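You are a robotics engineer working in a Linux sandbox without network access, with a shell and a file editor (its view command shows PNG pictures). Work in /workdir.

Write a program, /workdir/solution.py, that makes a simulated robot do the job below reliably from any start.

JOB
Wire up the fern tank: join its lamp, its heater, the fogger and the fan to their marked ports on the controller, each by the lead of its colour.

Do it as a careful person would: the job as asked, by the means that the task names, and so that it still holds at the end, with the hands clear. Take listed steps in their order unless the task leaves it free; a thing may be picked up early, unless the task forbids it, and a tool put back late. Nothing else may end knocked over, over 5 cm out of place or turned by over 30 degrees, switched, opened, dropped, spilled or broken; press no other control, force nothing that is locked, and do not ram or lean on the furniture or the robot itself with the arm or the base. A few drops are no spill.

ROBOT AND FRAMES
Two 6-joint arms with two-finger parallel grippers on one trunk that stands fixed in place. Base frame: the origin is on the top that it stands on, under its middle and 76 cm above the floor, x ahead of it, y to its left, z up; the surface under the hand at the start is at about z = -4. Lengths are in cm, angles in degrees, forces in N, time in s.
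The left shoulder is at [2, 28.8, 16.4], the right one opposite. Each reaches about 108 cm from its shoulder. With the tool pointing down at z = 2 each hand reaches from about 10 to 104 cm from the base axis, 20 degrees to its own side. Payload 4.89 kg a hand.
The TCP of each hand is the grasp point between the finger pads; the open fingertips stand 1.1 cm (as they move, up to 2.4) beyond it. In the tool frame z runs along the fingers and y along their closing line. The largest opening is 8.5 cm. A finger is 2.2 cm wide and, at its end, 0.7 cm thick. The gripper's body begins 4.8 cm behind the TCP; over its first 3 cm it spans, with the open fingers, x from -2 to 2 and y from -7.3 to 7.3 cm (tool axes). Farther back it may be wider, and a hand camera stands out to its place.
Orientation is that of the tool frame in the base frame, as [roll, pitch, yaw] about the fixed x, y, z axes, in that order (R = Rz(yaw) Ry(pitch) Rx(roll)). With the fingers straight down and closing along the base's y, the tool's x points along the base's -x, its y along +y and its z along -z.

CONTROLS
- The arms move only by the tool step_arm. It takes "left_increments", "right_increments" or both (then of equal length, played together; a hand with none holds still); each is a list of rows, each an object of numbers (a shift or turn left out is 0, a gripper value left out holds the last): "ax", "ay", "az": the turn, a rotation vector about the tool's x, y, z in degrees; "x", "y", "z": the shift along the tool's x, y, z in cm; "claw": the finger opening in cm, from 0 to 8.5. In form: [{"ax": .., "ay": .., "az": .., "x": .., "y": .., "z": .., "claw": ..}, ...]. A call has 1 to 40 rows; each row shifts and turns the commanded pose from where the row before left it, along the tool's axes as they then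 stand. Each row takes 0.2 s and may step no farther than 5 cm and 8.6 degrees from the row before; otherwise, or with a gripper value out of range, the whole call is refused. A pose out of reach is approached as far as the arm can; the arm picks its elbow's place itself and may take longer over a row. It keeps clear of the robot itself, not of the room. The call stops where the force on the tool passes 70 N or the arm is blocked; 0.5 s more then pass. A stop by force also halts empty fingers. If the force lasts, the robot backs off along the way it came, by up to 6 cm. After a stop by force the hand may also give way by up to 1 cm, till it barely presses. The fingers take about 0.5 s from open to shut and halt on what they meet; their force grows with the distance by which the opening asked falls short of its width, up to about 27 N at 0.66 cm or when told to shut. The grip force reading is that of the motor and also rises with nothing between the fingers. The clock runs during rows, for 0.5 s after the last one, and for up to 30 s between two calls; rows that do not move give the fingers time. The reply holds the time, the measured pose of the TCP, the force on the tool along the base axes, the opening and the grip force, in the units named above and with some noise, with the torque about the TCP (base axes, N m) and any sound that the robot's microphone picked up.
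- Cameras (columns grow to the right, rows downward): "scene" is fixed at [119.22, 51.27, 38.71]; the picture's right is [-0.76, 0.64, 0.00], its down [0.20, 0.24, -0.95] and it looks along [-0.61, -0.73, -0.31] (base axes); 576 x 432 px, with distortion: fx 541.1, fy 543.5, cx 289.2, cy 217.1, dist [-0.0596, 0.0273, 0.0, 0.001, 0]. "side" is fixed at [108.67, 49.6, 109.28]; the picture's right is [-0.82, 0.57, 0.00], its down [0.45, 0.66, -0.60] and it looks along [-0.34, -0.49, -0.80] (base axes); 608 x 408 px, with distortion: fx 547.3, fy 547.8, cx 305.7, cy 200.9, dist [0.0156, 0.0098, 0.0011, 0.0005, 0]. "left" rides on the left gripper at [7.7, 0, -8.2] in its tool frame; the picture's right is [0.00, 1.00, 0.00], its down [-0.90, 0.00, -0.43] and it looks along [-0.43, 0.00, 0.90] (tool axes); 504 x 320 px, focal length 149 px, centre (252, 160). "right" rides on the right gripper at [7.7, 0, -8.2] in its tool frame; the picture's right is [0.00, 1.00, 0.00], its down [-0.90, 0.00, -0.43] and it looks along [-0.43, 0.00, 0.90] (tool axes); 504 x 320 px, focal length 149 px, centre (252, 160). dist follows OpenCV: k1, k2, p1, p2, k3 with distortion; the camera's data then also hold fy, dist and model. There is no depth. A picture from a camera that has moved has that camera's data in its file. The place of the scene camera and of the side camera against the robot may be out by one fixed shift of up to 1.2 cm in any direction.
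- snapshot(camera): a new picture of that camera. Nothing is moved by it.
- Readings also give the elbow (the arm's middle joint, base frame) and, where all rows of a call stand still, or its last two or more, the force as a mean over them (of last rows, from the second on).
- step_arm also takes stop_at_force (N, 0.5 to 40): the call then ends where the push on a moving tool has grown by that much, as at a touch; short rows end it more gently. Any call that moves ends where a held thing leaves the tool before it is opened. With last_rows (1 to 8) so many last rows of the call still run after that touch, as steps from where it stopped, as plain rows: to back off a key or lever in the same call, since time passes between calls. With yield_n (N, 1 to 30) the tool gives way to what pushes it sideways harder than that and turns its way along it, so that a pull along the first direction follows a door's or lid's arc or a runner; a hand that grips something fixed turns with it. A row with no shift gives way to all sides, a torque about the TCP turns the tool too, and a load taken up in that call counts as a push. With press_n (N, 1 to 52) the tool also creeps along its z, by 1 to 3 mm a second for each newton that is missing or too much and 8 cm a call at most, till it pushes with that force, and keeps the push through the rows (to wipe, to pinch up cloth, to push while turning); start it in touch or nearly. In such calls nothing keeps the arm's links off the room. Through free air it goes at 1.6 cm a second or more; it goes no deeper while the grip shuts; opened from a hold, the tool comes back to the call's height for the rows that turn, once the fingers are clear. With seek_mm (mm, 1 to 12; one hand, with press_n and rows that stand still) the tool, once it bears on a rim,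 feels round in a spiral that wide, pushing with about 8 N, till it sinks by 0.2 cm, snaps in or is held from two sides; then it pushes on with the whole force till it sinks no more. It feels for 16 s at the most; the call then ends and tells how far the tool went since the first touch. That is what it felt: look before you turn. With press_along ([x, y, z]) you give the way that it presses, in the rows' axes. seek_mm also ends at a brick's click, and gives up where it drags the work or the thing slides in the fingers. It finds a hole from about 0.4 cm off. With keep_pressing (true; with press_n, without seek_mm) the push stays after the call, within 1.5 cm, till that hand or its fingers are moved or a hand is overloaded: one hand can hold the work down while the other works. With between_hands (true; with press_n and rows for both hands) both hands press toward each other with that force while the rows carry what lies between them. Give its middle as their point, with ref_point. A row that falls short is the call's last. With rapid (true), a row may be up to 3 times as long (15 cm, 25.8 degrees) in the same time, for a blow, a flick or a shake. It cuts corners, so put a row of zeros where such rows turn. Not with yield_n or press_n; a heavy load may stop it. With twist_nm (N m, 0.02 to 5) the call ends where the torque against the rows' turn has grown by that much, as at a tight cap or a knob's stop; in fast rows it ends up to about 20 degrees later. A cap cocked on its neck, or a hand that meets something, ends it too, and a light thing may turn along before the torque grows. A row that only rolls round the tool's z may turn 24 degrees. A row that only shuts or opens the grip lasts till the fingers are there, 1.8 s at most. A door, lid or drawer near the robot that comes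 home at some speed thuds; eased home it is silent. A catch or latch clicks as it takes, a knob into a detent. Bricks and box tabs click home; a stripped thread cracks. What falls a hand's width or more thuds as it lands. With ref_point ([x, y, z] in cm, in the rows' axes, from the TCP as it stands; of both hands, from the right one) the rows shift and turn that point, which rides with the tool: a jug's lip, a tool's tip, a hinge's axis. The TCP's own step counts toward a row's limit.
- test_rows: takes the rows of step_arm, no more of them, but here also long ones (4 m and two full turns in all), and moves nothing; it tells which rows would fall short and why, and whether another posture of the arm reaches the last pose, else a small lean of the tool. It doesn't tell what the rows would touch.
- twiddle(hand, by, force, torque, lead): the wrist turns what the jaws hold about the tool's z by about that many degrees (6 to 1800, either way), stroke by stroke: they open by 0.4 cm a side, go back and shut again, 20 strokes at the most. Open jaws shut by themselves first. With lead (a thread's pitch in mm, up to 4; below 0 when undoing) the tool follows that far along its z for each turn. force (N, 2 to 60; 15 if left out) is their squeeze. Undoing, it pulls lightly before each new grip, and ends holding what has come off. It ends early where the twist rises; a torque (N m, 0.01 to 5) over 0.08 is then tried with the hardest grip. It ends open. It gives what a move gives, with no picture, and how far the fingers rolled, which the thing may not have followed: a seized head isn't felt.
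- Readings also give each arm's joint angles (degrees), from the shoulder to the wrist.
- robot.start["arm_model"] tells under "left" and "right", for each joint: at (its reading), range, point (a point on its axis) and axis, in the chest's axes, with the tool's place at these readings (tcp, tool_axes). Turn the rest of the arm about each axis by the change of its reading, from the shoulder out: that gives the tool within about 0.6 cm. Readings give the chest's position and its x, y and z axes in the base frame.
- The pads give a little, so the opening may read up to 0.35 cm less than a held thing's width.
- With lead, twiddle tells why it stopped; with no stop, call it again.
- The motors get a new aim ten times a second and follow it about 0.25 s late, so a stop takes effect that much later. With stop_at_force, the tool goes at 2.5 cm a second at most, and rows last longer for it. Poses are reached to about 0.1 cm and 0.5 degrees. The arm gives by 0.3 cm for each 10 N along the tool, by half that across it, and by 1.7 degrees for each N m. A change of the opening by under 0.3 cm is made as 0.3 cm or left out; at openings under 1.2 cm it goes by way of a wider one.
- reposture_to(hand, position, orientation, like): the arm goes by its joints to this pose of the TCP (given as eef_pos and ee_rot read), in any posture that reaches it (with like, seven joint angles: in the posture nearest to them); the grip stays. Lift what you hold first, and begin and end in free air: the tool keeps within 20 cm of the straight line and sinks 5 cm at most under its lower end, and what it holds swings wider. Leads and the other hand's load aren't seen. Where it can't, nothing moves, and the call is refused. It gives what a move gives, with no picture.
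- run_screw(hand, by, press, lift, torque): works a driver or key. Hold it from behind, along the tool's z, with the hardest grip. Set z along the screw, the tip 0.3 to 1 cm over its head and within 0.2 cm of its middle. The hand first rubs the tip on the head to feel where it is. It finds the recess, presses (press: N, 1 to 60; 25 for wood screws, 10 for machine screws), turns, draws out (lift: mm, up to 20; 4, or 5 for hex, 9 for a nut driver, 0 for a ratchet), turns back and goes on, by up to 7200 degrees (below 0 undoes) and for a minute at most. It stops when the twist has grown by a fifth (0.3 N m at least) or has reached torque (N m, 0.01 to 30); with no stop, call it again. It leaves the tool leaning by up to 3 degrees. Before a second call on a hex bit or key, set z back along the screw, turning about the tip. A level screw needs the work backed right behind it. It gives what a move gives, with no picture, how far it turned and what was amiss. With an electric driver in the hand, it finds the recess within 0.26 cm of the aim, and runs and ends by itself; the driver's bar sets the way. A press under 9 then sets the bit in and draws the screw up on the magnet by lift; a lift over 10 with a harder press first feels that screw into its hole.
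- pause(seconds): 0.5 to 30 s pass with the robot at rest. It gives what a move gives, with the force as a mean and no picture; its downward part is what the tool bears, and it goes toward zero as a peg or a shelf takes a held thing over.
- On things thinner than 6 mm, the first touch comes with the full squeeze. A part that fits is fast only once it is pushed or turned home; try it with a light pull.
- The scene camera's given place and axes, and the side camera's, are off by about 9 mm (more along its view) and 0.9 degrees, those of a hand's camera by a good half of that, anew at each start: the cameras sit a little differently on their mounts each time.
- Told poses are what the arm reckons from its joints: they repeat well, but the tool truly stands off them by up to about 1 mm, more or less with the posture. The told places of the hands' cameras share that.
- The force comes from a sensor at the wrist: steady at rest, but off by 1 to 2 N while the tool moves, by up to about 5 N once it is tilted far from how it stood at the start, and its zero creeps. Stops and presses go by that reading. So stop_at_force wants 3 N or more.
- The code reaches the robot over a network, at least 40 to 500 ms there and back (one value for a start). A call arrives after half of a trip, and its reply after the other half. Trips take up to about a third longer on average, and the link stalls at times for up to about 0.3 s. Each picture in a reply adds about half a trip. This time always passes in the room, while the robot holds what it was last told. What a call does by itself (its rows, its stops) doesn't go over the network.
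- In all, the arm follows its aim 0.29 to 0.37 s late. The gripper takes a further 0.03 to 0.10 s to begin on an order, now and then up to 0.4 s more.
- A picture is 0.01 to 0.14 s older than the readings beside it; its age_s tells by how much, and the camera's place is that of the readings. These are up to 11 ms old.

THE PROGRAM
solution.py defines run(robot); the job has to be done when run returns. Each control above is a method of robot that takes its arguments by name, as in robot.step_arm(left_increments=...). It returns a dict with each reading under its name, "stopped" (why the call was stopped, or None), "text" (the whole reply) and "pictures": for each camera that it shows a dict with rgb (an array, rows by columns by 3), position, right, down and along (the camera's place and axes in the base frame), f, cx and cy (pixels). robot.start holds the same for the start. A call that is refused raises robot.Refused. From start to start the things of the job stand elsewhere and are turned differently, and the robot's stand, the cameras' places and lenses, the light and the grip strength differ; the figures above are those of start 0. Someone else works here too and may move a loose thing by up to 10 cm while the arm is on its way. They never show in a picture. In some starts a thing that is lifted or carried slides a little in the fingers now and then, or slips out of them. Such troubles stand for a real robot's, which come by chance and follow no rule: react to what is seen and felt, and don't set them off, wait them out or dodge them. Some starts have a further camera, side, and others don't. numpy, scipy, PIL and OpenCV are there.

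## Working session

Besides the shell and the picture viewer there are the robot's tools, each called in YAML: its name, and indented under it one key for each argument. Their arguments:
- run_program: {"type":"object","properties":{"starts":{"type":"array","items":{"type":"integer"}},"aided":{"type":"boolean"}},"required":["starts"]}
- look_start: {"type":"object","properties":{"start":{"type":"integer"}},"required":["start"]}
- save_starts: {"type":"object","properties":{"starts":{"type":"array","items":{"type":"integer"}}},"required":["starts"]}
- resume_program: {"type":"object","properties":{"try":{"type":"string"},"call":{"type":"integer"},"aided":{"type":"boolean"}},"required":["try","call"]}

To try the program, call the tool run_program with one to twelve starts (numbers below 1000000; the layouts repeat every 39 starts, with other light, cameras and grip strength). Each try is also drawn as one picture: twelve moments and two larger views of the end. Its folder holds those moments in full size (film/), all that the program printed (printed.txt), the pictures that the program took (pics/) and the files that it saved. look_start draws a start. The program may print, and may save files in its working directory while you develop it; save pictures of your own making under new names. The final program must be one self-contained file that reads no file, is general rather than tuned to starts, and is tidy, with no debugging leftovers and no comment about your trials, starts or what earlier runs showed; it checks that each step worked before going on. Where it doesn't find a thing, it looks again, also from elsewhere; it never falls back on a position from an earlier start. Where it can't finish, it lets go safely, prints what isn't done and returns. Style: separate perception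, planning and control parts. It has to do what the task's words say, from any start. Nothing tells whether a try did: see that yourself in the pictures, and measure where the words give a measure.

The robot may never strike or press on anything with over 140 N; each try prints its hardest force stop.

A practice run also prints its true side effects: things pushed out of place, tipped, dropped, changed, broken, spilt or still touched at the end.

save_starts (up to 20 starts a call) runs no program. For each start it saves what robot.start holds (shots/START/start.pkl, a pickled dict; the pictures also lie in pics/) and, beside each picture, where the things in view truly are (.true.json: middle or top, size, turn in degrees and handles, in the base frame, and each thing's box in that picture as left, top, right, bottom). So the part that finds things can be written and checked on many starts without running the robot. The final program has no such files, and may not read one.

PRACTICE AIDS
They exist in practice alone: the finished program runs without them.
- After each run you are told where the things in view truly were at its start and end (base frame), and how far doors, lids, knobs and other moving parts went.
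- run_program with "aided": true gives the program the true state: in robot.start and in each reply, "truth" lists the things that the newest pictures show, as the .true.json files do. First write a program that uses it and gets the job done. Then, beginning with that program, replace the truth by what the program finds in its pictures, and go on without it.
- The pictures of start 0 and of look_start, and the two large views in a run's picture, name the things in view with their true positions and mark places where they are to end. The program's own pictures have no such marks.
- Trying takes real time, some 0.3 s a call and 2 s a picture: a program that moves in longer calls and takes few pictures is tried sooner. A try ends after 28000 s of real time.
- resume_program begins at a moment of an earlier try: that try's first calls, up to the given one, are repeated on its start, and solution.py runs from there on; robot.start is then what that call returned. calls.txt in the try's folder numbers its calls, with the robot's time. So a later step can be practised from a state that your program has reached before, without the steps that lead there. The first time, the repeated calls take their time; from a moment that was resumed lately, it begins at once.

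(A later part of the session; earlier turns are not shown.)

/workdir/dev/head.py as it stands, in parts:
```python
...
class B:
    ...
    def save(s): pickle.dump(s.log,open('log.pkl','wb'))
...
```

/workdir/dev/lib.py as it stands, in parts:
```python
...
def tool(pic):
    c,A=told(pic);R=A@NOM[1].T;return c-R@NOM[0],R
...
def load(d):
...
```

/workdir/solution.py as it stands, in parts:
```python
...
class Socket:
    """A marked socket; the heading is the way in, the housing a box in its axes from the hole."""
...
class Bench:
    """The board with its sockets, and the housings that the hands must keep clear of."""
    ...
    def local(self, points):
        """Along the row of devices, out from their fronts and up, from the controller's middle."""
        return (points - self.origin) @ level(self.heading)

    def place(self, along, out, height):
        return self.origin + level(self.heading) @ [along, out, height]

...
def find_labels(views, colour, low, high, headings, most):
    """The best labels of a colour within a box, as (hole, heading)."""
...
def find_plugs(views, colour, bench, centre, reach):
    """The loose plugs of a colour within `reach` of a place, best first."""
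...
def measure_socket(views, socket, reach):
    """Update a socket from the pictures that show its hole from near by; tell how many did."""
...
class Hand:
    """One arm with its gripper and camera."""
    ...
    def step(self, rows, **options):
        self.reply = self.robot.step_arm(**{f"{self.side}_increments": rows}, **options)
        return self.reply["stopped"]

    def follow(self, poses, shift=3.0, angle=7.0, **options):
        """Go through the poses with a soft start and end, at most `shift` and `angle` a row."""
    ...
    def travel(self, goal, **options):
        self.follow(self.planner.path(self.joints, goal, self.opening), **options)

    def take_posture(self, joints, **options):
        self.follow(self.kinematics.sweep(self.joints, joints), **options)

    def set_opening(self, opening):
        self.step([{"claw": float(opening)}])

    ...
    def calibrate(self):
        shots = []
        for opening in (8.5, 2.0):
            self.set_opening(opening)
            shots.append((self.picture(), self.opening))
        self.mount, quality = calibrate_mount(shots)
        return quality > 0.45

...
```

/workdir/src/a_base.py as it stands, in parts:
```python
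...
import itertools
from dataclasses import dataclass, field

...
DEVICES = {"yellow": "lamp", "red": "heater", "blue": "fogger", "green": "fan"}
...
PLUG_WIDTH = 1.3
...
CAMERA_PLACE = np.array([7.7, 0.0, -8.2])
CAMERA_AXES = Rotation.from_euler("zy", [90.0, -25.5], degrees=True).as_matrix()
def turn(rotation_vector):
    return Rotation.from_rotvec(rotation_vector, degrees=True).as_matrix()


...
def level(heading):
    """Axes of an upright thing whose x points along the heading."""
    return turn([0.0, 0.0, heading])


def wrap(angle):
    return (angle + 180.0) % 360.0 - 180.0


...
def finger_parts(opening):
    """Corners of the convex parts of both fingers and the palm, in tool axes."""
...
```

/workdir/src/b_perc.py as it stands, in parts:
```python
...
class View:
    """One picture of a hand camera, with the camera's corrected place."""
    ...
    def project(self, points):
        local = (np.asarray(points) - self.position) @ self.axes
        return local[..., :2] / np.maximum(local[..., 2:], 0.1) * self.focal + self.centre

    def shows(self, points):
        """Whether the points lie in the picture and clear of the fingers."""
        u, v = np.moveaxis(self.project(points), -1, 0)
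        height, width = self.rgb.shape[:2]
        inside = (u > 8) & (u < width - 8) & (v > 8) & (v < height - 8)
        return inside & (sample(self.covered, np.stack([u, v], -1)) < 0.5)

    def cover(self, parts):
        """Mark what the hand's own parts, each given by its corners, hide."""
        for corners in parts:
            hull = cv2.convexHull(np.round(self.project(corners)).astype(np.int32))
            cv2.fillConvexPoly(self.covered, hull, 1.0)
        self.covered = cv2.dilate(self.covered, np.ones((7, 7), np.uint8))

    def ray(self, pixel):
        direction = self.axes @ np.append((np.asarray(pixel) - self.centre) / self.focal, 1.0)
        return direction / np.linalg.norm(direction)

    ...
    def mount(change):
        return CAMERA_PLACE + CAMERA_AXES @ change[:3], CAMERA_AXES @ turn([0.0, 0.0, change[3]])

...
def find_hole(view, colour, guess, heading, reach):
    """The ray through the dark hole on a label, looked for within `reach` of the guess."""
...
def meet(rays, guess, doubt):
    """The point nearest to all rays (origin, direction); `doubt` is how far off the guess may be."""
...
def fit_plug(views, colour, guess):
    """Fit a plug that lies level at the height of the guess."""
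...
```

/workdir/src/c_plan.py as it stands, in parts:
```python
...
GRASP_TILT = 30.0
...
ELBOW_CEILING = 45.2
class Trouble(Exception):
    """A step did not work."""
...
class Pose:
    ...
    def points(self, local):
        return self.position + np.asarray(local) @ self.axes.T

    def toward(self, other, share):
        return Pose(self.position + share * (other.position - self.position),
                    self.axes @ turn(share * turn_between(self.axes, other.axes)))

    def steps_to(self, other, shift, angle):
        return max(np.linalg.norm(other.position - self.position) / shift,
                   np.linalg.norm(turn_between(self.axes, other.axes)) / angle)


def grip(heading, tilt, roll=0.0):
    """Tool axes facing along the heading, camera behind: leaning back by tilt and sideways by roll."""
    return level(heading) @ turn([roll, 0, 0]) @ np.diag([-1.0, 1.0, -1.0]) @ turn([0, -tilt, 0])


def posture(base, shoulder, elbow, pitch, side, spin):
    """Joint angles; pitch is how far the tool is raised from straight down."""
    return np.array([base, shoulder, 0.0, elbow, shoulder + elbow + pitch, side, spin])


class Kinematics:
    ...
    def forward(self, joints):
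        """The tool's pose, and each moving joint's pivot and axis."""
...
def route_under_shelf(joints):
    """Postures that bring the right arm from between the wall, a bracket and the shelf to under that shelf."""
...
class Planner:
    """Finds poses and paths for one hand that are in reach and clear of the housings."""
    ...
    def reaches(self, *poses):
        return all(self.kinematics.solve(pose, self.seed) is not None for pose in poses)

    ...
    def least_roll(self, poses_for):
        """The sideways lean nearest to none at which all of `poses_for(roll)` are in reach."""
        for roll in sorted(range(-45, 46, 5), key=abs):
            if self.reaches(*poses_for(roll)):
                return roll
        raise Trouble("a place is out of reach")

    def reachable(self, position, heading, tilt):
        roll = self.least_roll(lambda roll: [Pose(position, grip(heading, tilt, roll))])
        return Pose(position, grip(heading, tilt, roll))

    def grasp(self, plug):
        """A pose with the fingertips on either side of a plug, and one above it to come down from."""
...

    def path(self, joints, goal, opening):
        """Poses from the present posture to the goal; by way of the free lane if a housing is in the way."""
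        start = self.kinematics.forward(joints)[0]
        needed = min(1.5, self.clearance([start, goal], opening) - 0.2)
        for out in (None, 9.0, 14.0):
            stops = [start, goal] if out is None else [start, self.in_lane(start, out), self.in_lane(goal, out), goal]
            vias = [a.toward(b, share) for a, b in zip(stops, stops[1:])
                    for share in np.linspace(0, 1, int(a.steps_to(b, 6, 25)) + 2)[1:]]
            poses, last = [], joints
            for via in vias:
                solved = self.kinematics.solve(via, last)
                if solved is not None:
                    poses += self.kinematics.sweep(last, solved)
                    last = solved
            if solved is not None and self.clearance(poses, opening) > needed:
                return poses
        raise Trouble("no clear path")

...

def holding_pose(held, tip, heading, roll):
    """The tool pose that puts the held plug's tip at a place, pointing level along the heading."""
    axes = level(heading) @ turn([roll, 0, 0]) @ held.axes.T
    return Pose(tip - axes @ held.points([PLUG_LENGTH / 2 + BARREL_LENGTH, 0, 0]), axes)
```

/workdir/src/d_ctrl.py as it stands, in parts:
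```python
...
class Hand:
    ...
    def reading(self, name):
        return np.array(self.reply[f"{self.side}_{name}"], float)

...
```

```bash
cd /workdir; sed -i 's/from dataclasses import dataclass, field/from dataclasses import dataclass/' src/a_base.py
python - <<'E'
import re
p='/workdir/src/c_plan.py';s=open(p).read()
s=s.replace('''def holding_pose(held''','''def pinched(tool, plug):
    """Where a plug sits in the tool's axes once the pads have shut on its sides."""
    x, _, z = tool.axes.T @ level(plug.heading)[:, 0]
    position = tool.axes.T @ (plug.middle - tool.position) * [1, 0, 1]
    return Pose(position, np.diag([-1.0, 1.0, -1.0]) @ turn([0, np.degrees(np.arctan2(z, -x)), 0]))


def holding_pose(held''')
open(p,'w').write(s)
E
cat > src/e_job.py <<'E'


class Job:
    """The right hand plugs in the leads' far ends, then the left hand their near ends."""

    def __init__(self, robot):
        self.left = Hand(robot, "left", np.inf)
        self.right = Hand(robot, "right", ELBOW_CEILING)
        self.bench = None

    def wire(self):
        self.survey()
        ports, inlets = self.bench.ports, self.bench.inlets
        self.park_left()
        self.bring_in_right()
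        for socket in (ports["green"], ports["blue"], inlets["red"], inlets["yellow"]):
            self.connect(self.right, socket, (14, 20))
        self.park_right()
        self.left.follow([Pose(np.array([48.0, 10.0, 22.0]), grip(-90, 10))])
        for socket in (ports["yellow"], ports["red"], inlets["blue"], inlets["green"]):
            self.connect(self.left, socket, (-26, -34))
        self.park_left()

    def survey(self):
        hand = self.left
        hand.follow([Pose(np.array([55.0, 12.0, 20.0]), grip(-90, 0))])
        hand.calibrate()
        views = []
        for x in (45.0, 62.0, 79.0):
            hand.follow([Pose(np.array([x, 2.0, 12.0]), grip(-90, 42))])
            views.append(hand.look())
        labels = {colour: [Socket(colour, *label) for label in find_labels(views, colour, [15, -45, -1.2], [110, -8, 15], [-90], 2)]
                  for colour in DEVICES}
        self.bench = Bench(labels)
        hand.planner = Planner(hand.kinematics, self.bench, hand.joints)

    def park_left(self):
        self.left.follow([Pose(np.array([48.0, 10.0, 22.0]), grip(-90, 10)), Pose(np.array([45.0, 55.0, 28.0]), grip(0, 0))])

    def bring_in_right(self):
        hand = self.right
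        for k, joints in enumerate(route_under_shelf(hand.joints)):
            hand.take_posture(joints, shift=2.5, angle=4.0)
            if k == 0:
                hand.set_opening(2.0)
        hand.calibrate()
        hand.planner = Planner(hand.kinematics, self.bench, hand.joints)

    def park_right(self):
        hand = self.right
        hand.travel(hand.kinematics.forward(hand.planner.seed)[0])
        for base in (18, -4):
            hand.take_posture(posture(base, 50, 58, 50, 90, 114))

    def connect(self, hand, socket, stations):
        for _ in range(4):
            try:
                plug = self.find(hand, socket.colour, stations)
                held = self.pick(hand, plug)
                self.insert(hand, held, socket)
                return
            except Trouble as trouble:
                print(f"{socket.name}: {trouble}")
                raise

    def find(self, hand, colour, stations):
        views = []
        for along in stations:
            hand.travel(hand.planner.reachable(self.bench.place(along, 15, 6), self.bench.heading - 90, 8))
            views.append(hand.look())
        plugs = find_plugs(views, colour, self.bench, self.bench.place(np.mean(stations), 10, 0), 24)
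        if not plugs:
            raise Trouble(f"no loose {colour} plug is in sight")
        return plugs[0]

    def pick(self, hand, plug):
        for _ in range(3):
            pose, above, opening = hand.planner.grasp(plug)
            if hand.pose.steps_to(above, 1.0, 8.0) < 1:
                break
            hand.travel(above)
            if abs(hand.opening - opening) > 0.3:
                hand.set_opening(opening)
            seen = find_plugs([hand.look()], plug.colour, self.bench, plug.middle, 4)
            if not seen:
                raise Trouble(f"the {plug.colour} plug is no longer there")
            plug = seen[0]
        hand.follow([pose.toward(above, 0.5), pose.toward(above, 0.2)], 1.5)
        hand.follow([pose], 0.3, stop_at_force=5)
        hand.look()
        hand.set_opening(0)
        if abs(hand.opening - PLUG_WIDTH) > 0.2:
            raise Trouble(f"the fingers missed the {plug.colour} plug")
        held = pinched(hand.pose, plug)
        hand.follow([above], 1.5)
        hand.look()
        return held

    def insert(self, hand, held, socket):
        def at(offset):
            return holding_pose(held, socket.hole + level(socket.heading) @ offset, socket.heading, roll)

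        looks = ([-3.0, -3.0, 3.0], [-3.0, 3.0, 3.0])
        roll = hand.planner.least_roll(lambda r: [holding_pose(held, socket.hole + level(socket.heading) @ offset, socket.heading, r)
                                                  for offset in ([1.2, 0, 0], [-3, 0, 3])])
        views = []
        for offset in sorted(looks, key=lambda o: np.linalg.norm(at(o).position - hand.pose.position)):
            pose = at(offset)
            hand.travel(hand.planner.reachable(pose.position, socket.heading, GRASP_TILT) if not hand.planner.reaches(pose) else pose, shift=2.0)
            views.append(hand.look())
        if not measure_socket(views, socket, 1.5):
            raise Trouble("its hole is not in sight")
        hand.follow([at([-2.5, 0, 2.0]), at([-1.5, 0, 0.3]), at([-0.6, 0, 0])], 1.2)
        hand.look()
        way = held.axes[:, 0]
        hand.step([{"x": 0.0}] * 5, press_n=26, press_along=way.tolist(), seek_mm=4)
        if "snap" not in str(hand.reply.get("heard")):
            raise Trouble("the plug did not snap in")
        socket.filled = True
        hand.set_opening(2.4)
        hand.follow([at([-1.5, 0, 3.5])], 1.5)
        hand.look()


def run(robot):
    Job(robot).wire()
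E
cat > dev/spy.py <<'E'


# ---- development harness ----
import pickle,traceback,time
np.set_printoptions(precision=2,suppress=True,linewidth=170)
class Spy:
    def __init__(s,r): s.r=r;s.start=r.start;s.Refused=r.Refused;s.log=[];s.T={};s.truth=[];s.tag='';s.t=0
    def __getattr__(s,n):
        def f(**k):
            o=getattr(s.r,n)(**k);s.log.append((n,k,o,s.tag));s.truth=o.get('truth',[]);s.t=o.get('t',s.t)
            for t in s.truth: s.T[t['name']]=t
            if n=='step_arm' and (o.get('heard') or o['stopped'] or 'leant' in o['text']):
                if not('press_n' in k and o.get('heard')=='snap'): print('   ! call',len(s.log),s.tag,o.get('heard'),str(o['stopped'])[:120])
            return o
        return f
def _near(spy,c,p):
    P=[t for t in spy.truth if t['name']==c+' barrel plug']
    return min(P,key=lambda t:np.linalg.norm(t['centre']-p)) if P else None
def _wrap(cls,name,after=None):
    f=getattr(cls,name)
    def g(self,*a,**k):
        old=SPY.tag;SPY.tag=name
        try: r=f(self,*a,**k)
        finally: SPY.tag=old
        if after: after(self,a,r)
        return r
    setattr(cls,name,g)
_run=run
def run(robot):
    global SPY
    SPY=spy=Spy(robot);S={'views':[]}
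    look=Hand.look
    def look2(h):
        v=look(h);S['views'].append((len(spy.log),h.side,spy.tag,v.position,v.axes,h.opening));return v
    Hand.look=look2
    def found(j,a,p):
        t=_near(spy,p.colour,p.middle);print(f'{spy.t:.0f}s #{len(spy.log)} found',p.colour,j.bench.local(p.middle)[:2],f'{wrap(p.heading-j.bench.heading):.0f} sc {p.score:.2f}',t and ((t['centre']-p.middle)@level(p.heading),t['tilt']));S['c']=p.colour
    def picked(j,a,held):
        h=a[0];p=h.pose.points(held.position);t=_near(spy,S['c'],p);A=h.pose.axes@held.axes
        print('   held',held.position,f'w {h.opening}',t and ((t['centre']-p)@A,t['tilt'],round(np.degrees(np.arccos(A[2,0])))))
    def inserted(j,a,r):
        s=a[2];t=_near(spy,s.colour,s.hole);o=[o for n,k,o,_ in spy.log if 'press_n' in k][-1]
        print('   in',s.name,o.get(f'the {a[0].side} tool went since the first touch'),t and ((t['centre']-s.hole)@level(s.heading),t['tilt']))
    _wrap(Job,'find',found);_wrap(Job,'pick',picked);_wrap(Job,'insert',inserted)
    try: _run(spy)
    except Exception: print(traceback.format_exc()[-700:])
    finally:
        print('end',spy.t,'s',len(spy.log),'calls')
        pickle.dump((spy.log,S),open('log.pkl','wb'))
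E
cat src/[a-e]_*.py dev/spy.py > solution.py; python -c "import solution"
```

```text
(no output)
```

run_program:
  starts: [1]
  aided: true

```text
start 1: the program ran to its end; ended at 79 s after 45 calls; force stops 0; side effects: cl fan lead a is still touched; picture: runs/014_start1/film.png
truly, at the start (base frame, cm): blue lead middle [67.4, -18.3, -2.7]; blue barrel plug middle [93.5, -19.1, -2.3], turned 78.0 degrees; blue barrel plug middle [41.3, -17.5, -2.3], turned -80.0 degrees; yellow lead middle [71.5, -15.0, -2.7]; yellow barrel plug middle [97.6, -15.8, -2.3], turned 82.0 degrees; yellow barrel plug middle [45.4, -14.2, -2.3], turned -80.0 degrees; green lead middle [67.6, -11.4, -2.7]; green barrel plug middle [93.7, -12.3, -2.3], turned 86.0 degrees; green barrel plug middle [41.5, -10.7, -2.3], turned -83.0 degrees; red lead middle [71.7, -8.2, -2.7]; red barrel plug middle [97.8, -9.0, -2.3], turned 84.0 degrees; red barrel plug middle [45.7, -7.4, -2.3], turned -77.0 degrees; airing fan middle [36.6, -26.5, 3.9], turned 178.0 degrees; fogger middle [49.1, -26.9, 6.0], turned 178.0 degrees; climate set board middle [69.4, -19.5, -1.2], turned 178.0 degrees
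truly, at the end (base frame, cm): blue lead middle [67.4, -18.3, -2.7]; blue barrel plug middle [93.5, -19.1, -2.3], turned 78.0 degrees; blue barrel plug middle [41.3, -17.5, -2.3], turned -80.0 degrees; yellow lead middle [71.5, -15.0, -2.7]; yellow barrel plug middle [97.6, -15.8, -2.3], turned 81.0 degrees; yellow barrel plug middle [45.4, -14.2, -2.3], turned -82.0 degrees; green lead middle [59.5, -9.3, -1.5]; green barrel plug middle [67.4, -17.4, 3.0], turned 178.0 degrees; green barrel plug middle [37.7, -10.6, -2.3], turned 64.0 degrees; red lead middle [71.7, -8.2, -2.7]; red barrel plug middle [97.8, -9.0, -2.3], turned 77.0 degrees; red barrel plug middle [45.7, -7.4, -2.3], turned -93.0 degrees; climate set board middle [69.4, -19.5, -1.2], turned 178.0 degrees; controller middle [77.1, -27.8, 0.5], turned 178.0 degrees; fogger middle [49.1, -26.9, 6.0], turned 178.0 degrees; airing fan middle [36.6, -26.5, 3.9], turned 178.0 degrees
61s #32 found green [16.2  11.34] 1 sc 0.86 (array([-0.15, -0.13,  0.05]), 90)
   held [ 0.24 -0.    2.31] w 1.31 (array([0.14, 0.03, 0.03]), 90, 90)
controller's fan port: its hole is not in sight
Traceback (most recent call last):
  File "solution.py", line 848, in run
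    try: _run(spy)
         ~~~~^^^^^
  File "solution.py", line 803, in run
    Job(robot).wire()
    ~~~~~~~~~~~~~~~^^
  File "solution.py", line 694, in wire
    self.connect(self.right, socket, (14, 20))
    ~~~~~~~~~~~~^^^^^^^^^^^^^^^^^^^^^^^^^^^^^^
  File "solution.py", line 737, in connect
    self.insert(hand, held, socket)
    ~~~~~~~~~~~^^^^^^^^^^^^^^^^^^^^
  File "solution.py", line 826, in g
    try: r=f(self,*a,**k)
           ~^^^^^^^^^^^^^
  File "solution.py", line 789, in insert
    raise Trouble("its hole is not in sight")
<run_path>.Trouble: its hole is not in sight

end 79.1 s 45 calls
```

```bash
cd /workdir; cat > dev/v.py <<'E'
"""python dev/v.py rundir cols scale call... : montage of hand pictures (negative = from the end)"""
import sys,glob
from PIL import Image,ImageDraw
d=glob.glob('/workdir/runs/'+sys.argv[1]+'*')[0];cols=int(sys.argv[2]);k=float(sys.argv[3])
F=sorted(f for f in glob.glob(d+'/pics/*.png') if not f.split('/')[-1].startswith('000'))
sel=[]
for a in sys.argv[4:]:
    if ':' in a: lo,hi=map(int,a.split(':'));sel+=[f for f in F if lo<=int(f.split('/')[-1].split('_')[0])<=hi]
    elif a.startswith('-'): sel+=F[int(a):]
    elif a.startswith('f'): sel+=glob.glob(d+'/film/%02d_*'%int(a[1:]))
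    else: sel+=[f for f in F if int(f.split('/')[-1].split('_')[0])==int(a)]
I=[Image.open(f).convert('RGB') for f in sel];I=[i.resize((int(i.width*k),int(i.height*k)),Image.BICUBIC) for i in I]
w=max(i.width for i in I);h=max(i.height for i in I);M=Image.new('RGB',(w*min(cols,len(I)),h*((len(I)+cols-1)//cols)))
for n,(i,f) in enumerate(zip(I,sel)):
    ImageDraw.Draw(i).text((3,3),f.split('/')[-1],fill='yellow');M.paste(i,((n%cols)*w,(n//cols)*h))
M.save('/workdir/dev/z.png')
E
python dev/v.py 014 3 1 -6; ls runs/014_start1/pics | tail -4
```

```text
055_right.json
055_right.png
057_right.json
057_right.png
```

View /workdir/dev/z.png

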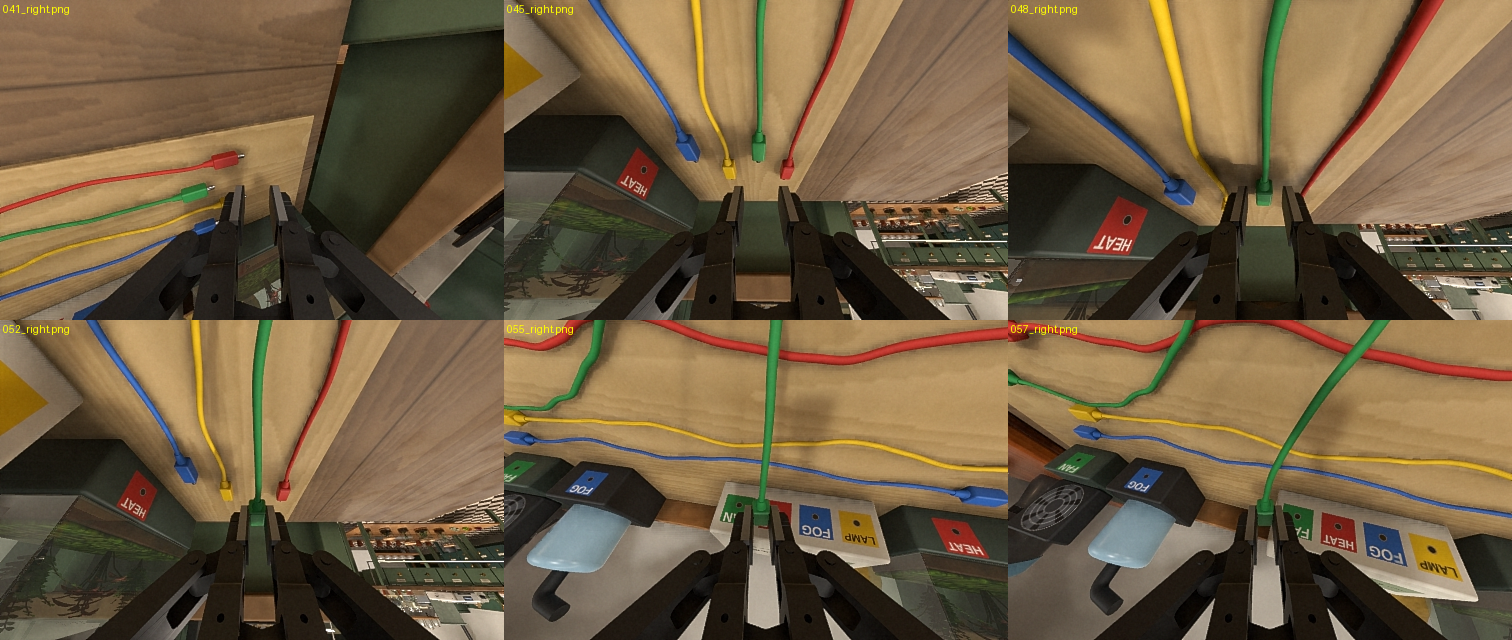

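```bash
cd /workdir; python - <<'E'
p='/workdir/src/c_plan.py';s=open(p).read()
s=s.replace('''    def path(self, joints''','''    def viewpoint(self, held, socket, side):
        """A pose with the held plug beside a socket, from which the camera sees the hole past the fingers."""
        def pose(roll):
            axes = level(socket.heading) @ turn([roll, 0, 0])
            height = max(3.5, (2.5 - 4.2 * side * axes[2, 1]) / axes[2, 2])
            return holding_pose(held, socket.hole + axes @ [-2.8, 4.2 * side, height], socket.heading, roll)

        return pose(self.least_roll(lambda roll: [pose(roll)]))

    def path(self, joints''')
open(p,'w').write(s)
p='/workdir/src/e_job.py';s=open(p).read()
s=s.replace('''        looks = ([-3.0, -3.0, 3.0], [-3.0, 3.0, 3.0])
''','')
s=s.replace('''        for offset in sorted(looks, key=lambda o: np.linalg.norm(at(o).position - hand.pose.position)):
            pose = at(offset)
            hand.travel(hand.planner.reachable(pose.position, socket.heading, GRASP_TILT) if not hand.planner.reaches(pose) else pose, shift=2.0)
''','''        viewpoints = [hand.planner.viewpoint(held, socket, side) for side in (-1, 1)]
        for pose in sorted(viewpoints, key=lambda p: np.linalg.norm(p.position - hand.pose.position)):
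            hand.travel(pose, shift=2.0)
''')
open(p,'w').write(s)
E
cat > dev/mk <<'E'
#!/bin/sh
cd /workdir; cat src/[a-e]_*.py dev/spy.py > solution.py; python -c "import solution"
E
chmod +x dev/mk; dev/mk
```

```text
(no output)
```

run_program:
  starts: [1]
  aided: true

```text
start 1: the program ran to its end; ended at 122 s after 71 calls; force stops 0; side effects: cl fog lead a is still touched; picture: runs/015_start1/film.png
truly, at the start (base frame, cm): blue lead middle [67.4, -18.3, -2.7]; blue barrel plug middle [93.5, -19.1, -2.3], turned 78.0 degrees; blue barrel plug middle [41.3, -17.5, -2.3], turned -80.0 degrees; yellow lead middle [71.5, -15.0, -2.7]; yellow barrel plug middle [97.6, -15.8, -2.3], turned 82.0 degrees; yellow barrel plug middle [45.4, -14.2, -2.3], turned -80.0 degrees; green lead middle [67.6, -11.4, -2.7]; green barrel plug middle [93.7, -12.3, -2.3], turned 86.0 degrees; green barrel plug middle [41.5, -10.7, -2.3], turned -83.0 degrees; red lead middle [71.7, -8.2, -2.7]; red barrel plug middle [97.8, -9.0, -2.3], turned 84.0 degrees; red barrel plug middle [45.7, -7.4, -2.3], turned -77.0 degrees; airing fan middle [36.6, -26.5, 3.9], turned 178.0 degrees; fogger middle [49.1, -26.9, 6.0], turned 178.0 degrees; climate set board middle [69.4, -19.5, -1.2], turned 178.0 degrees
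truly, at the end (base frame, cm): blue lead middle [65.3, -13.4, -1.6]; blue barrel plug middle [79.5, -21.1, 0.8], turned 79.0 degrees; blue barrel plug middle [42.1, -17.6, -2.3], turned 102.0 degrees; yellow lead middle [71.5, -15.0, -2.7]; yellow barrel plug middle [97.6, -15.8, -2.3], turned 61.0 degrees; yellow barrel plug middle [45.4, -14.2, -2.3], turned -66.0 degrees; green lead middle [60.3, -7.9, -2.1]; green barrel plug middle [70.6, -21.2, 0.5], turned 167.0 degrees; green barrel plug middle [37.9, -11.2, -2.3], turned 150.0 degrees; red lead middle [71.7, -8.2, -2.7]; red barrel plug middle [97.8, -9.0, -2.3], turned 68.0 degrees; red barrel plug middle [45.7, -7.4, -2.3], turned 11.0 degrees; controller middle [77.1, -27.9, 0.5], turned 178.0 degrees; climate set board middle [69.4, -19.6, -1.2], turned 178.0 degrees; fern tank middle [99.6, -28.5, 6.5], turned 178.0 degrees; yellow t-shirt middle [93.0, -46.0, -0.8], its own corners (two of the hem, then the upper outer ends) [[92.5, -38.1, -3.9], [93.3, -45.3, -3.9], [83.1, -50.9, -3.9], [100.6, -40.5, -3.9]], the middle of its top edge [90.7, -54.3, -3.5], 20% lying open
62s #32 found green [16.23 11.29] 0 sc 0.86 (array([-0.15, -0.15,  0.05]), 90)
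   held [ 0.22 -0.    2.31] w 1.31 (array([ 0.18, -0.04,  0.03]), 89, 90)
   in controller's fan port [-0.02, -1.08, 0.48] (array([-1.56,  0.02,  0.38]), 87)
94s #55 found blue [16.24  4.54] -4 sc 0.87 (array([-0.11, -0.21,  0.05]), 90)
   held [0.38 0.   2.5 ] w 1.31 (array([0.01, 0.06, 0.05]), 88, 88)
   ! call 71 insert None stopped in row 5 (right hand): it sank and bears again, or is held from two sides; the commanded pose is now the measure
controller's fogger port: the plug did not snap in
Traceback (most recent call last):
  File "solution.py", line 856, in run
    try: _run(spy)
         ~~~~^^^^^
  File "solution.py", line 811, in run
    Job(robot).wire()
    ~~~~~~~~~~~~~~~^^
  File "solution.py", line 703, in wire
    self.connect(self.right, socket, (14, 20))
    ~~~~~~~~~~~~^^^^^^^^^^^^^^^^^^^^^^^^^^^^^^
  File "solution.py", line 746, in connect
    self.insert(hand, held, socket)
    ~~~~~~~~~~~^^^^^^^^^^^^^^^^^^^^
  File "solution.py", line 834, in g
    try: r=f(self,*a,**k)
           ~^^^^^^^^^^^^^
  File "solution.py", line 803, in insert
    raise Trouble("the plug did not snap in")
<run_path>.Trouble: the plug did not snap in

end 122.5 s 71 calls
```

```bash
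cd /workdir; cat > dev/lg.py <<'E'
"""python dev/lg.py run lo hi [colour]: calls of a run"""
import sys,glob,pickle,numpy as np
d=glob.glob('/workdir/runs/'+sys.argv[1]+'*')[0];L,S=pickle.load(open(d+'/log.pkl','rb'));c=sys.argv[4] if len(sys.argv)>4 else None
h='left'
for i,(n,k,o,tag) in enumerate(L,1):
    if n=='step_arm': h='left' if 'left_increments' in k else 'right'
    if int(sys.argv[2])<=i<=int(sys.argv[3]):
        P=[t for t in o.get('truth',[]) if c and t['name']==c+' barrel plug']
        p=min(P,key=lambda t:np.linalg.norm(np.array(t['centre'])-o.get(h+'_eef_pos',last))) if P else None
        if n=='snapshot': print(i,'snap',p and (p['centre'],p['tilt']));continue
        last=o[h+'_eef_pos']
        print(i,tag,len(k.get(h+'_increments',[])),{a:b for a,b in k.items() if 'incr' not in a and a!='press_along'},o['t'],*[o.get(h+'_'+a) for a in('eef_pos','ee_rot','contact_force','torque','width')],o.get('heard') or '',o.get(f'the {h} tool went since the first touch',''),(o['stopped'] or '')[:90],p and (p['centre'],p['tilt']))
    elif n=='step_arm': last=o[h+'_eef_pos']
E
python dev/lg.py 015 44 51 green;python dev/lg.py 015 63 71 blue; python dev/v.py 015 3 1 -6
```

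```text
44 insert 6 {} 79.2 [68.69, -16.39, 6.76] [-156.9, 28.4, 99.2] [1.4, -0.2, -0.5] [-0.02, 0.21, -0.14] 1.31    ([67.9, -17.5, 4.8], 90)
45 snap ([67.9, -17.5, 4.8], 90)
46 insert 8 {} 81.7 [71.03, -18.86, 2.21] [-168.6, 29.2, 93.8] [0.6, -0.1, 0.0] [-0.01, 0.12, -0.04] 1.31    ([70.6, -19.9, 0.1], 89)
47 snap ([70.6, -19.9, 0.1], 89)
48 insert 5 {'press_n': 26, 'seek_mm': 4} 86.3 [70.94, -20.23, 2.68] [-168.8, 25.7, 93.5] [1.5, 2.1, -0.2] [-0.01, 0.09, -0.05] 1.28 snap [-0.02, -1.08, 0.48] stopped in row 5 (right hand): it sank and bears again, or is held from two sides; the com ([70.6, -21.2, 0.5], 86)
49 insert 1 {} 87.4 [70.94, -20.23, 2.68] [-168.8, 25.7, 93.6] [0.2, 0.0, 0.1] [-0.02, 0.07, -0.05] 2.4    ([70.6, -21.2, 0.5], 87)
50 insert 5 {} 89.1 [71.06, -17.97, 5.72] [-168.7, 29.8, 93.6] [0.0, -0.9, 0.0] [0.05, 0.03, -0.05] 2.4    ([70.6, -21.2, 0.5], 87)
51 snap ([70.6, -21.2, 0.5], 87)
63 pick 5 {} 105.6 [92.84, -18.06, 4.3] [-173.9, 29.7, 157.2] [-0.3, -0.6, 0.7] [0.09, 0.07, 0.05] 1.31    ([93.6, -18.6, 2.0], 88)
64 snap ([93.6, -18.6, 2.0], 88)
65 insert 12 {} 108.9 [83.89, -17.22, 5.87] [179.8, 28.1, 88.4] [0.4, -0.3, 0.6] [0.04, 0.1, -0.02] 1.31    ([83.9, -18.1, 3.5], 87)
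66 snap ([83.9, -18.1, 3.5], 87)
67 insert 7 {} 111.2 [75.44, -16.85, 5.99] [179.8, 27.7, 87.7] [0.9, -0.4, 0.5] [0.05, 0.13, -0.07] 1.31    ([75.5, -17.7, 3.6], 86)
68 snap ([75.5, -17.7, 3.6], 86)
69 insert 9 {} 113.8 [79.78, -19.1, 2.6] [180.0, 27.7, 88.2] [0.5, -0.5, 0.3] [0.07, 0.11, -0.03] 1.31    ([79.8, -20.0, 0.2], 86)
70 snap ([79.8, -20.0, 0.2], 86)
71 insert 5 {'press_n': 26, 'seek_mm': 4} 122.5 [79.53, -20.57, 3.28] [-179.4, 18.8, 88.8] [0.9, 1.9, 0.2] [0.04, 0.05, -0.02] 1.31  [-0.21, -0.91, 0.68] stopped in row 5 (right hand): it sank and bears again, or is held from two sides; the com ([79.5, -21.1, 0.8], 78)
```

View /workdir/dev/z.png

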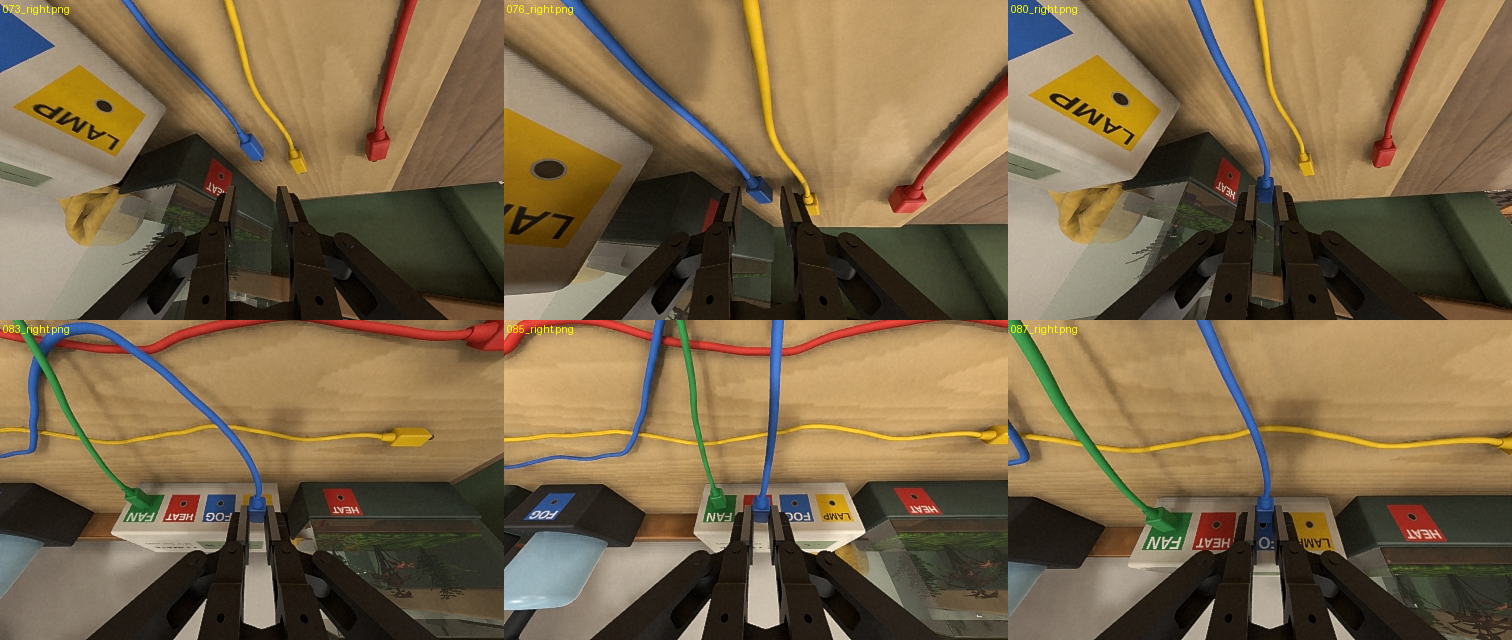

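```bash
cd /workdir; cat > solution.py <<'E'
import numpy as np
def show(o,tag):
    p=min([t for t in o['truth'] if t['name']=='blue barrel plug'],key=lambda t:abs(t['centre'][0]-80))
    print(tag,o['t'],*[o['right_'+a] for a in('eef_pos','ee_rot','contact_force','torque')],o.get('heard'),o.get('the right tool went since the first touch'),(o['stopped'] or '')[:60],p['centre'],p['tilt'])
def run(robot):
    way=np.array([-.885,0,.465]);row=lambda d:dict(zip('xyz',map(float,d*way)))
    show(robot.step_arm(right_increments=[row(.6)]),'go')
    for k in range(12):
        o=robot.step_arm(right_increments=[row(.15),row(0),row(0)]);show(o,'step')
        if o.get('heard') or o['right_contact_force'][1]>30: break
    show(robot.step_arm(right_increments=[row(-.3)]*1),'back')
E
```

```text
(no output)
```

resume_program:
  try: "015_start1"
  call: 70
  aided: true

```text
start 1: the program ran to its end; ended at 128 s after 11 calls; force stops 0; side effects: cl fog lead a is still touched; picture: runs/016_start1/film.png
truly, at the start (base frame, cm): blue lead middle [67.4, -18.3, -2.7]; blue barrel plug middle [93.5, -19.1, -2.3], turned 78.0 degrees; blue barrel plug middle [41.3, -17.5, -2.3], turned -80.0 degrees; yellow lead middle [71.5, -15.0, -2.7]; yellow barrel plug middle [97.6, -15.8, -2.3], turned 82.0 degrees; yellow barrel plug middle [45.4, -14.2, -2.3], turned -80.0 degrees; green lead middle [67.6, -11.4, -2.7]; green barrel plug middle [93.7, -12.3, -2.3], turned 86.0 degrees; green barrel plug middle [41.5, -10.7, -2.3], turned -83.0 degrees; red lead middle [71.7, -8.2, -2.7]; red barrel plug middle [97.8, -9.0, -2.3], turned 84.0 degrees; red barrel plug middle [45.7, -7.4, -2.3], turned -77.0 degrees; airing fan middle [36.6, -26.5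, 3.9], turned 178.0 degrees; fogger middle [49.1, -26.9, 6.0], turned 178.0 degrees; climate set board middle [69.4, -19.5, -1.2], turned 178.0 degrees
truly, at the end (base frame, cm): blue lead middle [65.3, -13.3, -1.9]; blue barrel plug middle [79.7, -20.6, 0.4], turned 70.0 degrees; blue barrel plug middle [42.1, -17.6, -2.3], turned 121.0 degrees; yellow lead middle [71.5, -15.0, -2.7]; yellow barrel plug middle [97.6, -15.9, -2.3], turned -89.0 degrees; yellow barrel plug middle [45.4, -14.2, -2.3], turned 62.0 degrees; green lead middle [60.3, -8.0, -2.1]; green barrel plug middle [70.6, -21.2, 0.5], turned 167.0 degrees; green barrel plug middle [37.9, -11.2, -2.3], turned 151.0 degrees; red lead middle [71.7, -8.2, -2.7]; red barrel plug middle [97.8, -9.1, -2.3], turned -9.0 degrees; red barrel plug middle [45.6, -7.4, -2.3], turned 17.0 degrees; controller middle [77.1, -27.9, 0.5], turned 178.0 degrees; climate set board middle [69.4, -19.6, -1.2], turned 178.0 degrees; fern tank middle [99.6, -28.6, 6.5], turned 178.0 degrees; yellow t-shirt middle [93.0, -46.0, -0.8], its own corners (two of the hem, then the upper outer ends) [[92.5, -38.1, -3.9], [93.3, -45.3, -3.9], [83.1, -50.9, -3.9], [100.6, -40.5, -3.9]], the middle of its top edge [90.7, -54.3, -3.5], 20% lying open
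go 114.9 [79.76, -19.65, 2.57] [179.9, 27.6, 88.2] [0.6, 1.7, -0.2] [0.03, 0.02, 0.02] None None  [79.8, -20.5, 0.2] 86
step 116.2 [79.77, -19.66, 2.59] [-180.0, 27.3, 88.2] [0.4, 6.1, 0.0] [0.14, 0.07, -0.01] None None  [79.8, -20.5, 0.2] 86
step 117.5 [79.76, -19.67, 2.6] [179.9, 27.1, 88.3] [2.2, 8.3, -0.8] [0.23, 0.03, 0.04] None None  [79.8, -20.5, 0.2] 86
step 118.9 [79.74, -19.72, 2.63] [179.8, 26.8, 88.4] [2.9, 12.9, -0.7] [0.35, 0.02, 0.06] None None  [79.8, -20.5, 0.3] 85
step 120.2 [79.73, -19.74, 2.65] [179.8, 26.6, 88.4] [4.7, 15.9, -1.9] [0.45, 0.01, 0.09] None None  [79.7, -20.6, 0.3] 85
step 121.5 [79.73, -19.75, 2.65] [179.8, 26.5, 88.4] [3.3, 18.5, 0.0] [0.51, 0.03, 0.05] None None  [79.7, -20.6, 0.3] 85
step 122.9 [79.72, -19.76, 2.66] [179.7, 26.3, 88.5] [4.1, 20.8, -0.8] [0.54, 0.0, 0.09] None None  [79.7, -20.6, 0.3] 85
step 124.2 [79.72, -19.77, 2.69] [179.8, 26.1, 88.5] [3.1, 23.8, -0.8] [0.61, 0.02, 0.06] None None  [79.7, -20.6, 0.3] 85
step 125.5 [79.71, -19.8, 2.71] [179.7, 25.7, 88.5] [4.9, 27.7, -1.7] [0.81, 0.01, 0.1] None None  [79.7, -20.6, 0.3] 84
step 126.8 [79.73, -19.85, 2.76] [179.7, 25.5, 88.5] [3.8, 30.6, -1.2] [0.87, 0.0, 0.08] None None  [79.7, -20.6, 0.4] 83
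back 127.8 [79.74, -19.83, 2.73] [179.8, 26.1, 88.4] [3.0, 24.4, 0.5] [0.62, 0.06, 0.03] None None  [79.7, -20.6, 0.4] 84
```

```bash
cd /workdir; cat > dev/lib2.py <<'E'
import sys,pickle,glob,json
import numpy as np
from PIL import Image,ImageDraw
for f in sorted(glob.glob('/workdir/src/[a-e]_*.py')): exec(open(f).read())
np.set_printoptions(precision=2,suppress=True,linewidth=170)
def toolpose(pic):
    A=np.array([pic['right'],pic['down'],pic['along']]).T@CAMERA_AXES.T
    return Pose(np.array(pic['position'])-A@CAMERA_PLACE,A)
def mk(pic,mount,w):
    t=toolpose(pic);v=View(pic,t.points(mount[0]),t.axes@mount[1]);v.cover([t.points(c) for c in finger_parts(w)]);v.tool=t;return v
def loadrun(r):
    """shots: list of dict(call,side,tag,pic,w,truth,mount)"""
    d=glob.glob('/workdir/runs/'+r+'*')[0];L,S=pickle.load(open(d+'/log.pkl','rb'));out=[];w={};T={}
    M={v[0]:v for v in S['views']}
    for i,(n,k,o,tag) in enumerate(L,1):
        for h in('left','right'):
            if h+'_width' in o: w[h]=o[h+'_width']
        for t in o.get('truth',[]): T.setdefault(t['name'],t)
        if n=='snapshot' and k['camera'] in w:
            h=k['camera'];pic=o['pictures'][h];e=dict(call=i,side=h,tag=tag,pic=pic,w=w[h],truth=o.get('truth',[]),mount=None)
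            if i in M:
                t=toolpose(pic);e['mount']=(t.axes.T@(M[i][3]-t.position),t.axes.T@M[i][4])
            out.append(e)
    return out,T
def draw(view,box,k,pts=(),gamma=1,lines=()):
    x0,y0,x1,y1=box=[int(v) for v in box]
    a=Image.fromarray((255*(view.rgb/255)**gamma).astype('u1')).crop(box).resize(((x1-x0)*k,(y1-y0)*k),Image.BICUBIC);d=ImageDraw.Draw(a)
    for u,v in pts: X,Y=(u-x0+.5)*k,(v-y0+.5)*k;d.ellipse([X-1,Y-1,X+1,Y+1],fill='magenta')
    for L in lines: d.line([((u-x0+.5)*k,(v-y0+.5)*k) for u,v in L],fill='cyan')
    return a
def sheet(ims,cols=3,out='/workdir/dev/z.png'):
    w=max(i.width for i in ims);h=max(i.height for i in ims)
    M=Image.new('RGB',(w*cols,h*((len(ims)+cols-1)//cols)))
    for k,i in enumerate(ims): M.paste(i,((k%cols)*w,(k//cols)*h))
    M.save(out)
def true_holes(T):
    H={}
    def at(n,a,z): t=T[n];R=level(t['yaw']-180);return np.append((np.array(t['centre'])+R@[a,5,0])[:2],z)
    for c,a in zip(('green','red','blue','yellow'),(-6.75,-2.25,2.25,6.75)): H[c,'port']=at('controller',a,.3)
    H['red','in']=at('fern tank',-5.5,-.5);H['yellow','in']=at('fern tank',-5.5,13);H['blue','in']=at('fogger',0,-.2);H['green','in']=at('airing fan',0,-.2)
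    return H
E
cat > dev/ba.py <<'E'
exec(open('/workdir/dev/lib2.py').read())
from scipy.optimize import least_squares
S,T=loadrun(sys.argv[1]);H=true_holes(T);K=list(H);hd=T['controller']['yaw']-270
for side in('left','right'):
    obs=[];m=None
    for e in S:
        if e['side']!=side or e['mount'] is None: continue
        m=e['mount'];v=mk(e['pic'],m,e['w'])
        for k,key in enumerate(K):
            p=H[key];ray=p-v.position;d=np.linalg.norm(ray)
            if d<35 and v.shows(p) and ray@level(hd)[:,0]>.4*d:
                r=find_hole(v,key[0],p,hd,.9)
                if r is not None: obs.append((e,k,v.project(v.position+r*10),v))
    if len(obs)<8: continue
    P0=np.array([H[k] for k in K])
    def res(x):
        P=P0+x[6:].reshape(-1,3);out=[]
        for e,k,uv,v in obs:
            v.position=v.tool.points(m[0]+m[1]@x[:3]);v.axes=v.tool.axes@m[1]@turn(x[3:6]);out.append(v.project(P[k])-uv)
        return np.r_[np.ravel(out)/.3,x[6:]/np.tile([.3,.1,.5],8),x[3:6]/.7]
    f=least_squares(res,np.zeros(30),loss='soft_l1');C=np.sqrt(np.diag(np.linalg.inv(f.jac.T@f.jac)))
    print(side,len(obs),'mount',m[0],'d',f.x[:6],'+-',C[:6],'rms px',np.sqrt(np.mean(f.fun[:2*len(obs)]**2))*.3)
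    A=m[1]@turn(f.x[3:6]);c=m[0]+m[1]@f.x[:3];q=np.array([.2,0,2.3]);print('  plug point in cam: old',(q-m[0])@m[1],'new',(q-c)@A)
    for k,key in enumerate(K):
        n=sum(o[1]==k for o in obs)
        if n>1: print('  ',key,n,P0[k]+f.x[6+3*k:9+3*k],f.x[6+3*k:9+3*k])
E
python dev/ba.py 015
```

```text
right 39 mount [ 7.86 -0.38 -7.3 ] d [ 0.19  0.07 -0.13 -0.14 -0.61  0.21] +- [0.03 0.07 0.04 0.09 0.07 0.04] rms px 0.12206564118787265
  plug point in cam: old [ 0.38  2.78 11.96] new [ 0.33  2.68 12.09]
   ('green', 'port') 3 [ 70.55 -22.55   0.38] [0.02 0.02 0.08]
   ('red', 'port') 5 [ 75.05 -22.69   0.4 ] [0.03 0.04 0.1 ]
   ('blue', 'port') 6 [ 79.58 -22.82   0.39] [0.06 0.06 0.09]
   ('yellow', 'port') 9 [ 84.06 -22.91   0.41] [0.04 0.13 0.11]
   ('red', 'in') 11 [ 94.31 -23.23  -0.4 ] [0.03 0.08 0.1 ]
   ('blue', 'in') 5 [ 49.23 -21.89  -0.02] [-0.04  0.01  0.18]
```

```bash
cd /workdir; cat >> dev/ba.py <<'E'
    for key,calls in ((('green','port'),(43,45)),(('blue','port'),(66,68))):
      for mm in (m,(c,A)):
        V=[mk(e['pic'],mm,e['w']) for e in S if e['call'] in calls];rays=[(v.position,find_hole(v,key[0],H[key],hd,1.5)) for v in V]
        print(key,[r[1] is not None for r in rays],meet([r for r in rays if r[1] is not None],H[key],5.))
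    for e in S:
        if e['side']==side and e['tag']=='pick' and e['w']>2:
            for t in e['truth']:
                if 'plug' in t['name'] and np.linalg.norm(t['centre']-toolpose(e['pic']).points([0,0,2.3]))<5.2 and t['centre'][0]<95:
                    print(e['call'],t['name'],[(t['centre']-fit_plug([mk(e['pic'],mm,e['w'])],t['name'].split()[0],np.append(t['centre'][:2],-2.35)).middle) for mm in(m,(c,A))])
E
python dev/ba.py 015 | tail -9
```

```text
   ('blue', 'in') 5 [ 49.23 -21.89  -0.02] [-0.04  0.01  0.18]
('green', 'port') [True, True] [ 70.52 -22.79   0.11]
('green', 'port') [True, True] [ 70.54 -22.56   0.37]
('blue', 'port') [True, True] [ 79.6  -22.87   0.2 ]
('blue', 'port') [True, True] [ 79.57 -22.84   0.37]
35 green barrel plug [array([ 0.19, -0.02,  0.05]), array([-0.01, -0.05,  0.05])]
38 green barrel plug [array([ 0.27, -0.01,  0.05]), array([-0.19, -0.06,  0.05])]
58 blue barrel plug [array([ 0.04, -0.06,  0.05]), array([-0.12, -0.01,  0.05])]
61 blue barrel plug [array([ 0.25, -0.07,  0.05]), array([-0.03,  0.02,  0.05])]
```

```bash
cd /workdir; cat src/[a-d]_*.py > solution.py; cat >> solution.py <<'E'
import pickle
np.set_printoptions(precision=2,suppress=True,linewidth=170)
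class R: pass
def run(robot):
    h=Hand.__new__(Hand);h.robot=robot;h.side='right';h.step([{'x':0.}])
    tr=lambda:min([t for t in h.reply['truth'] if t['name']=='blue barrel plug'],key=lambda t:abs(t['centre'][0]-80))
    a=31.5;A=np.diag([-1.,1,-1])@turn([0,a,0]);c=h.pose.axes.T@(np.array([79.79,-20.0,.2])-h.pose.position)
    held=Pose(c+.05*A[:,0],A);hole=np.array([79.58,-22.87,.4]);W=level(-92)
    at=lambda *o:holding_pose(held,hole+W@o,-92,0)
    def state(): return (h.pose.points(held.points([2.35,0,0]))-hole)@W,h.reading('contact_force'),tr()['centre'],tr()['tilt'],h.reply.get('heard')
    for dy,dz in [(0,0),(.1,0),(-.1,0),(.2,0),(-.2,0),(0,.1),(0,-.1),(0,.2),(0,-.2),(.3,0),(-.3,0),(0,.3),(0,-.3)]:
        h.follow([at(-.4,*((h.pose.points(held.points([2.35,0,0]))-hole)@W)[1:])],.5);h.follow([at(-.4,dy,dz)],.5)
        d=held.axes[:,0]*.1;h.step([dict(x=d[0],y=d[1],z=d[2])]*9+[{'x':0.}]*2,stop_at_force=5)
        print(dy,dz,*state(),(h.reply['stopped'] or '')[:30])
        if h.reply.get('heard'): break
        h.step([dict(x=-3*d[0],y=-3*d[1],z=-3*d[2])]*2)
E
```

```text
(no output)
```

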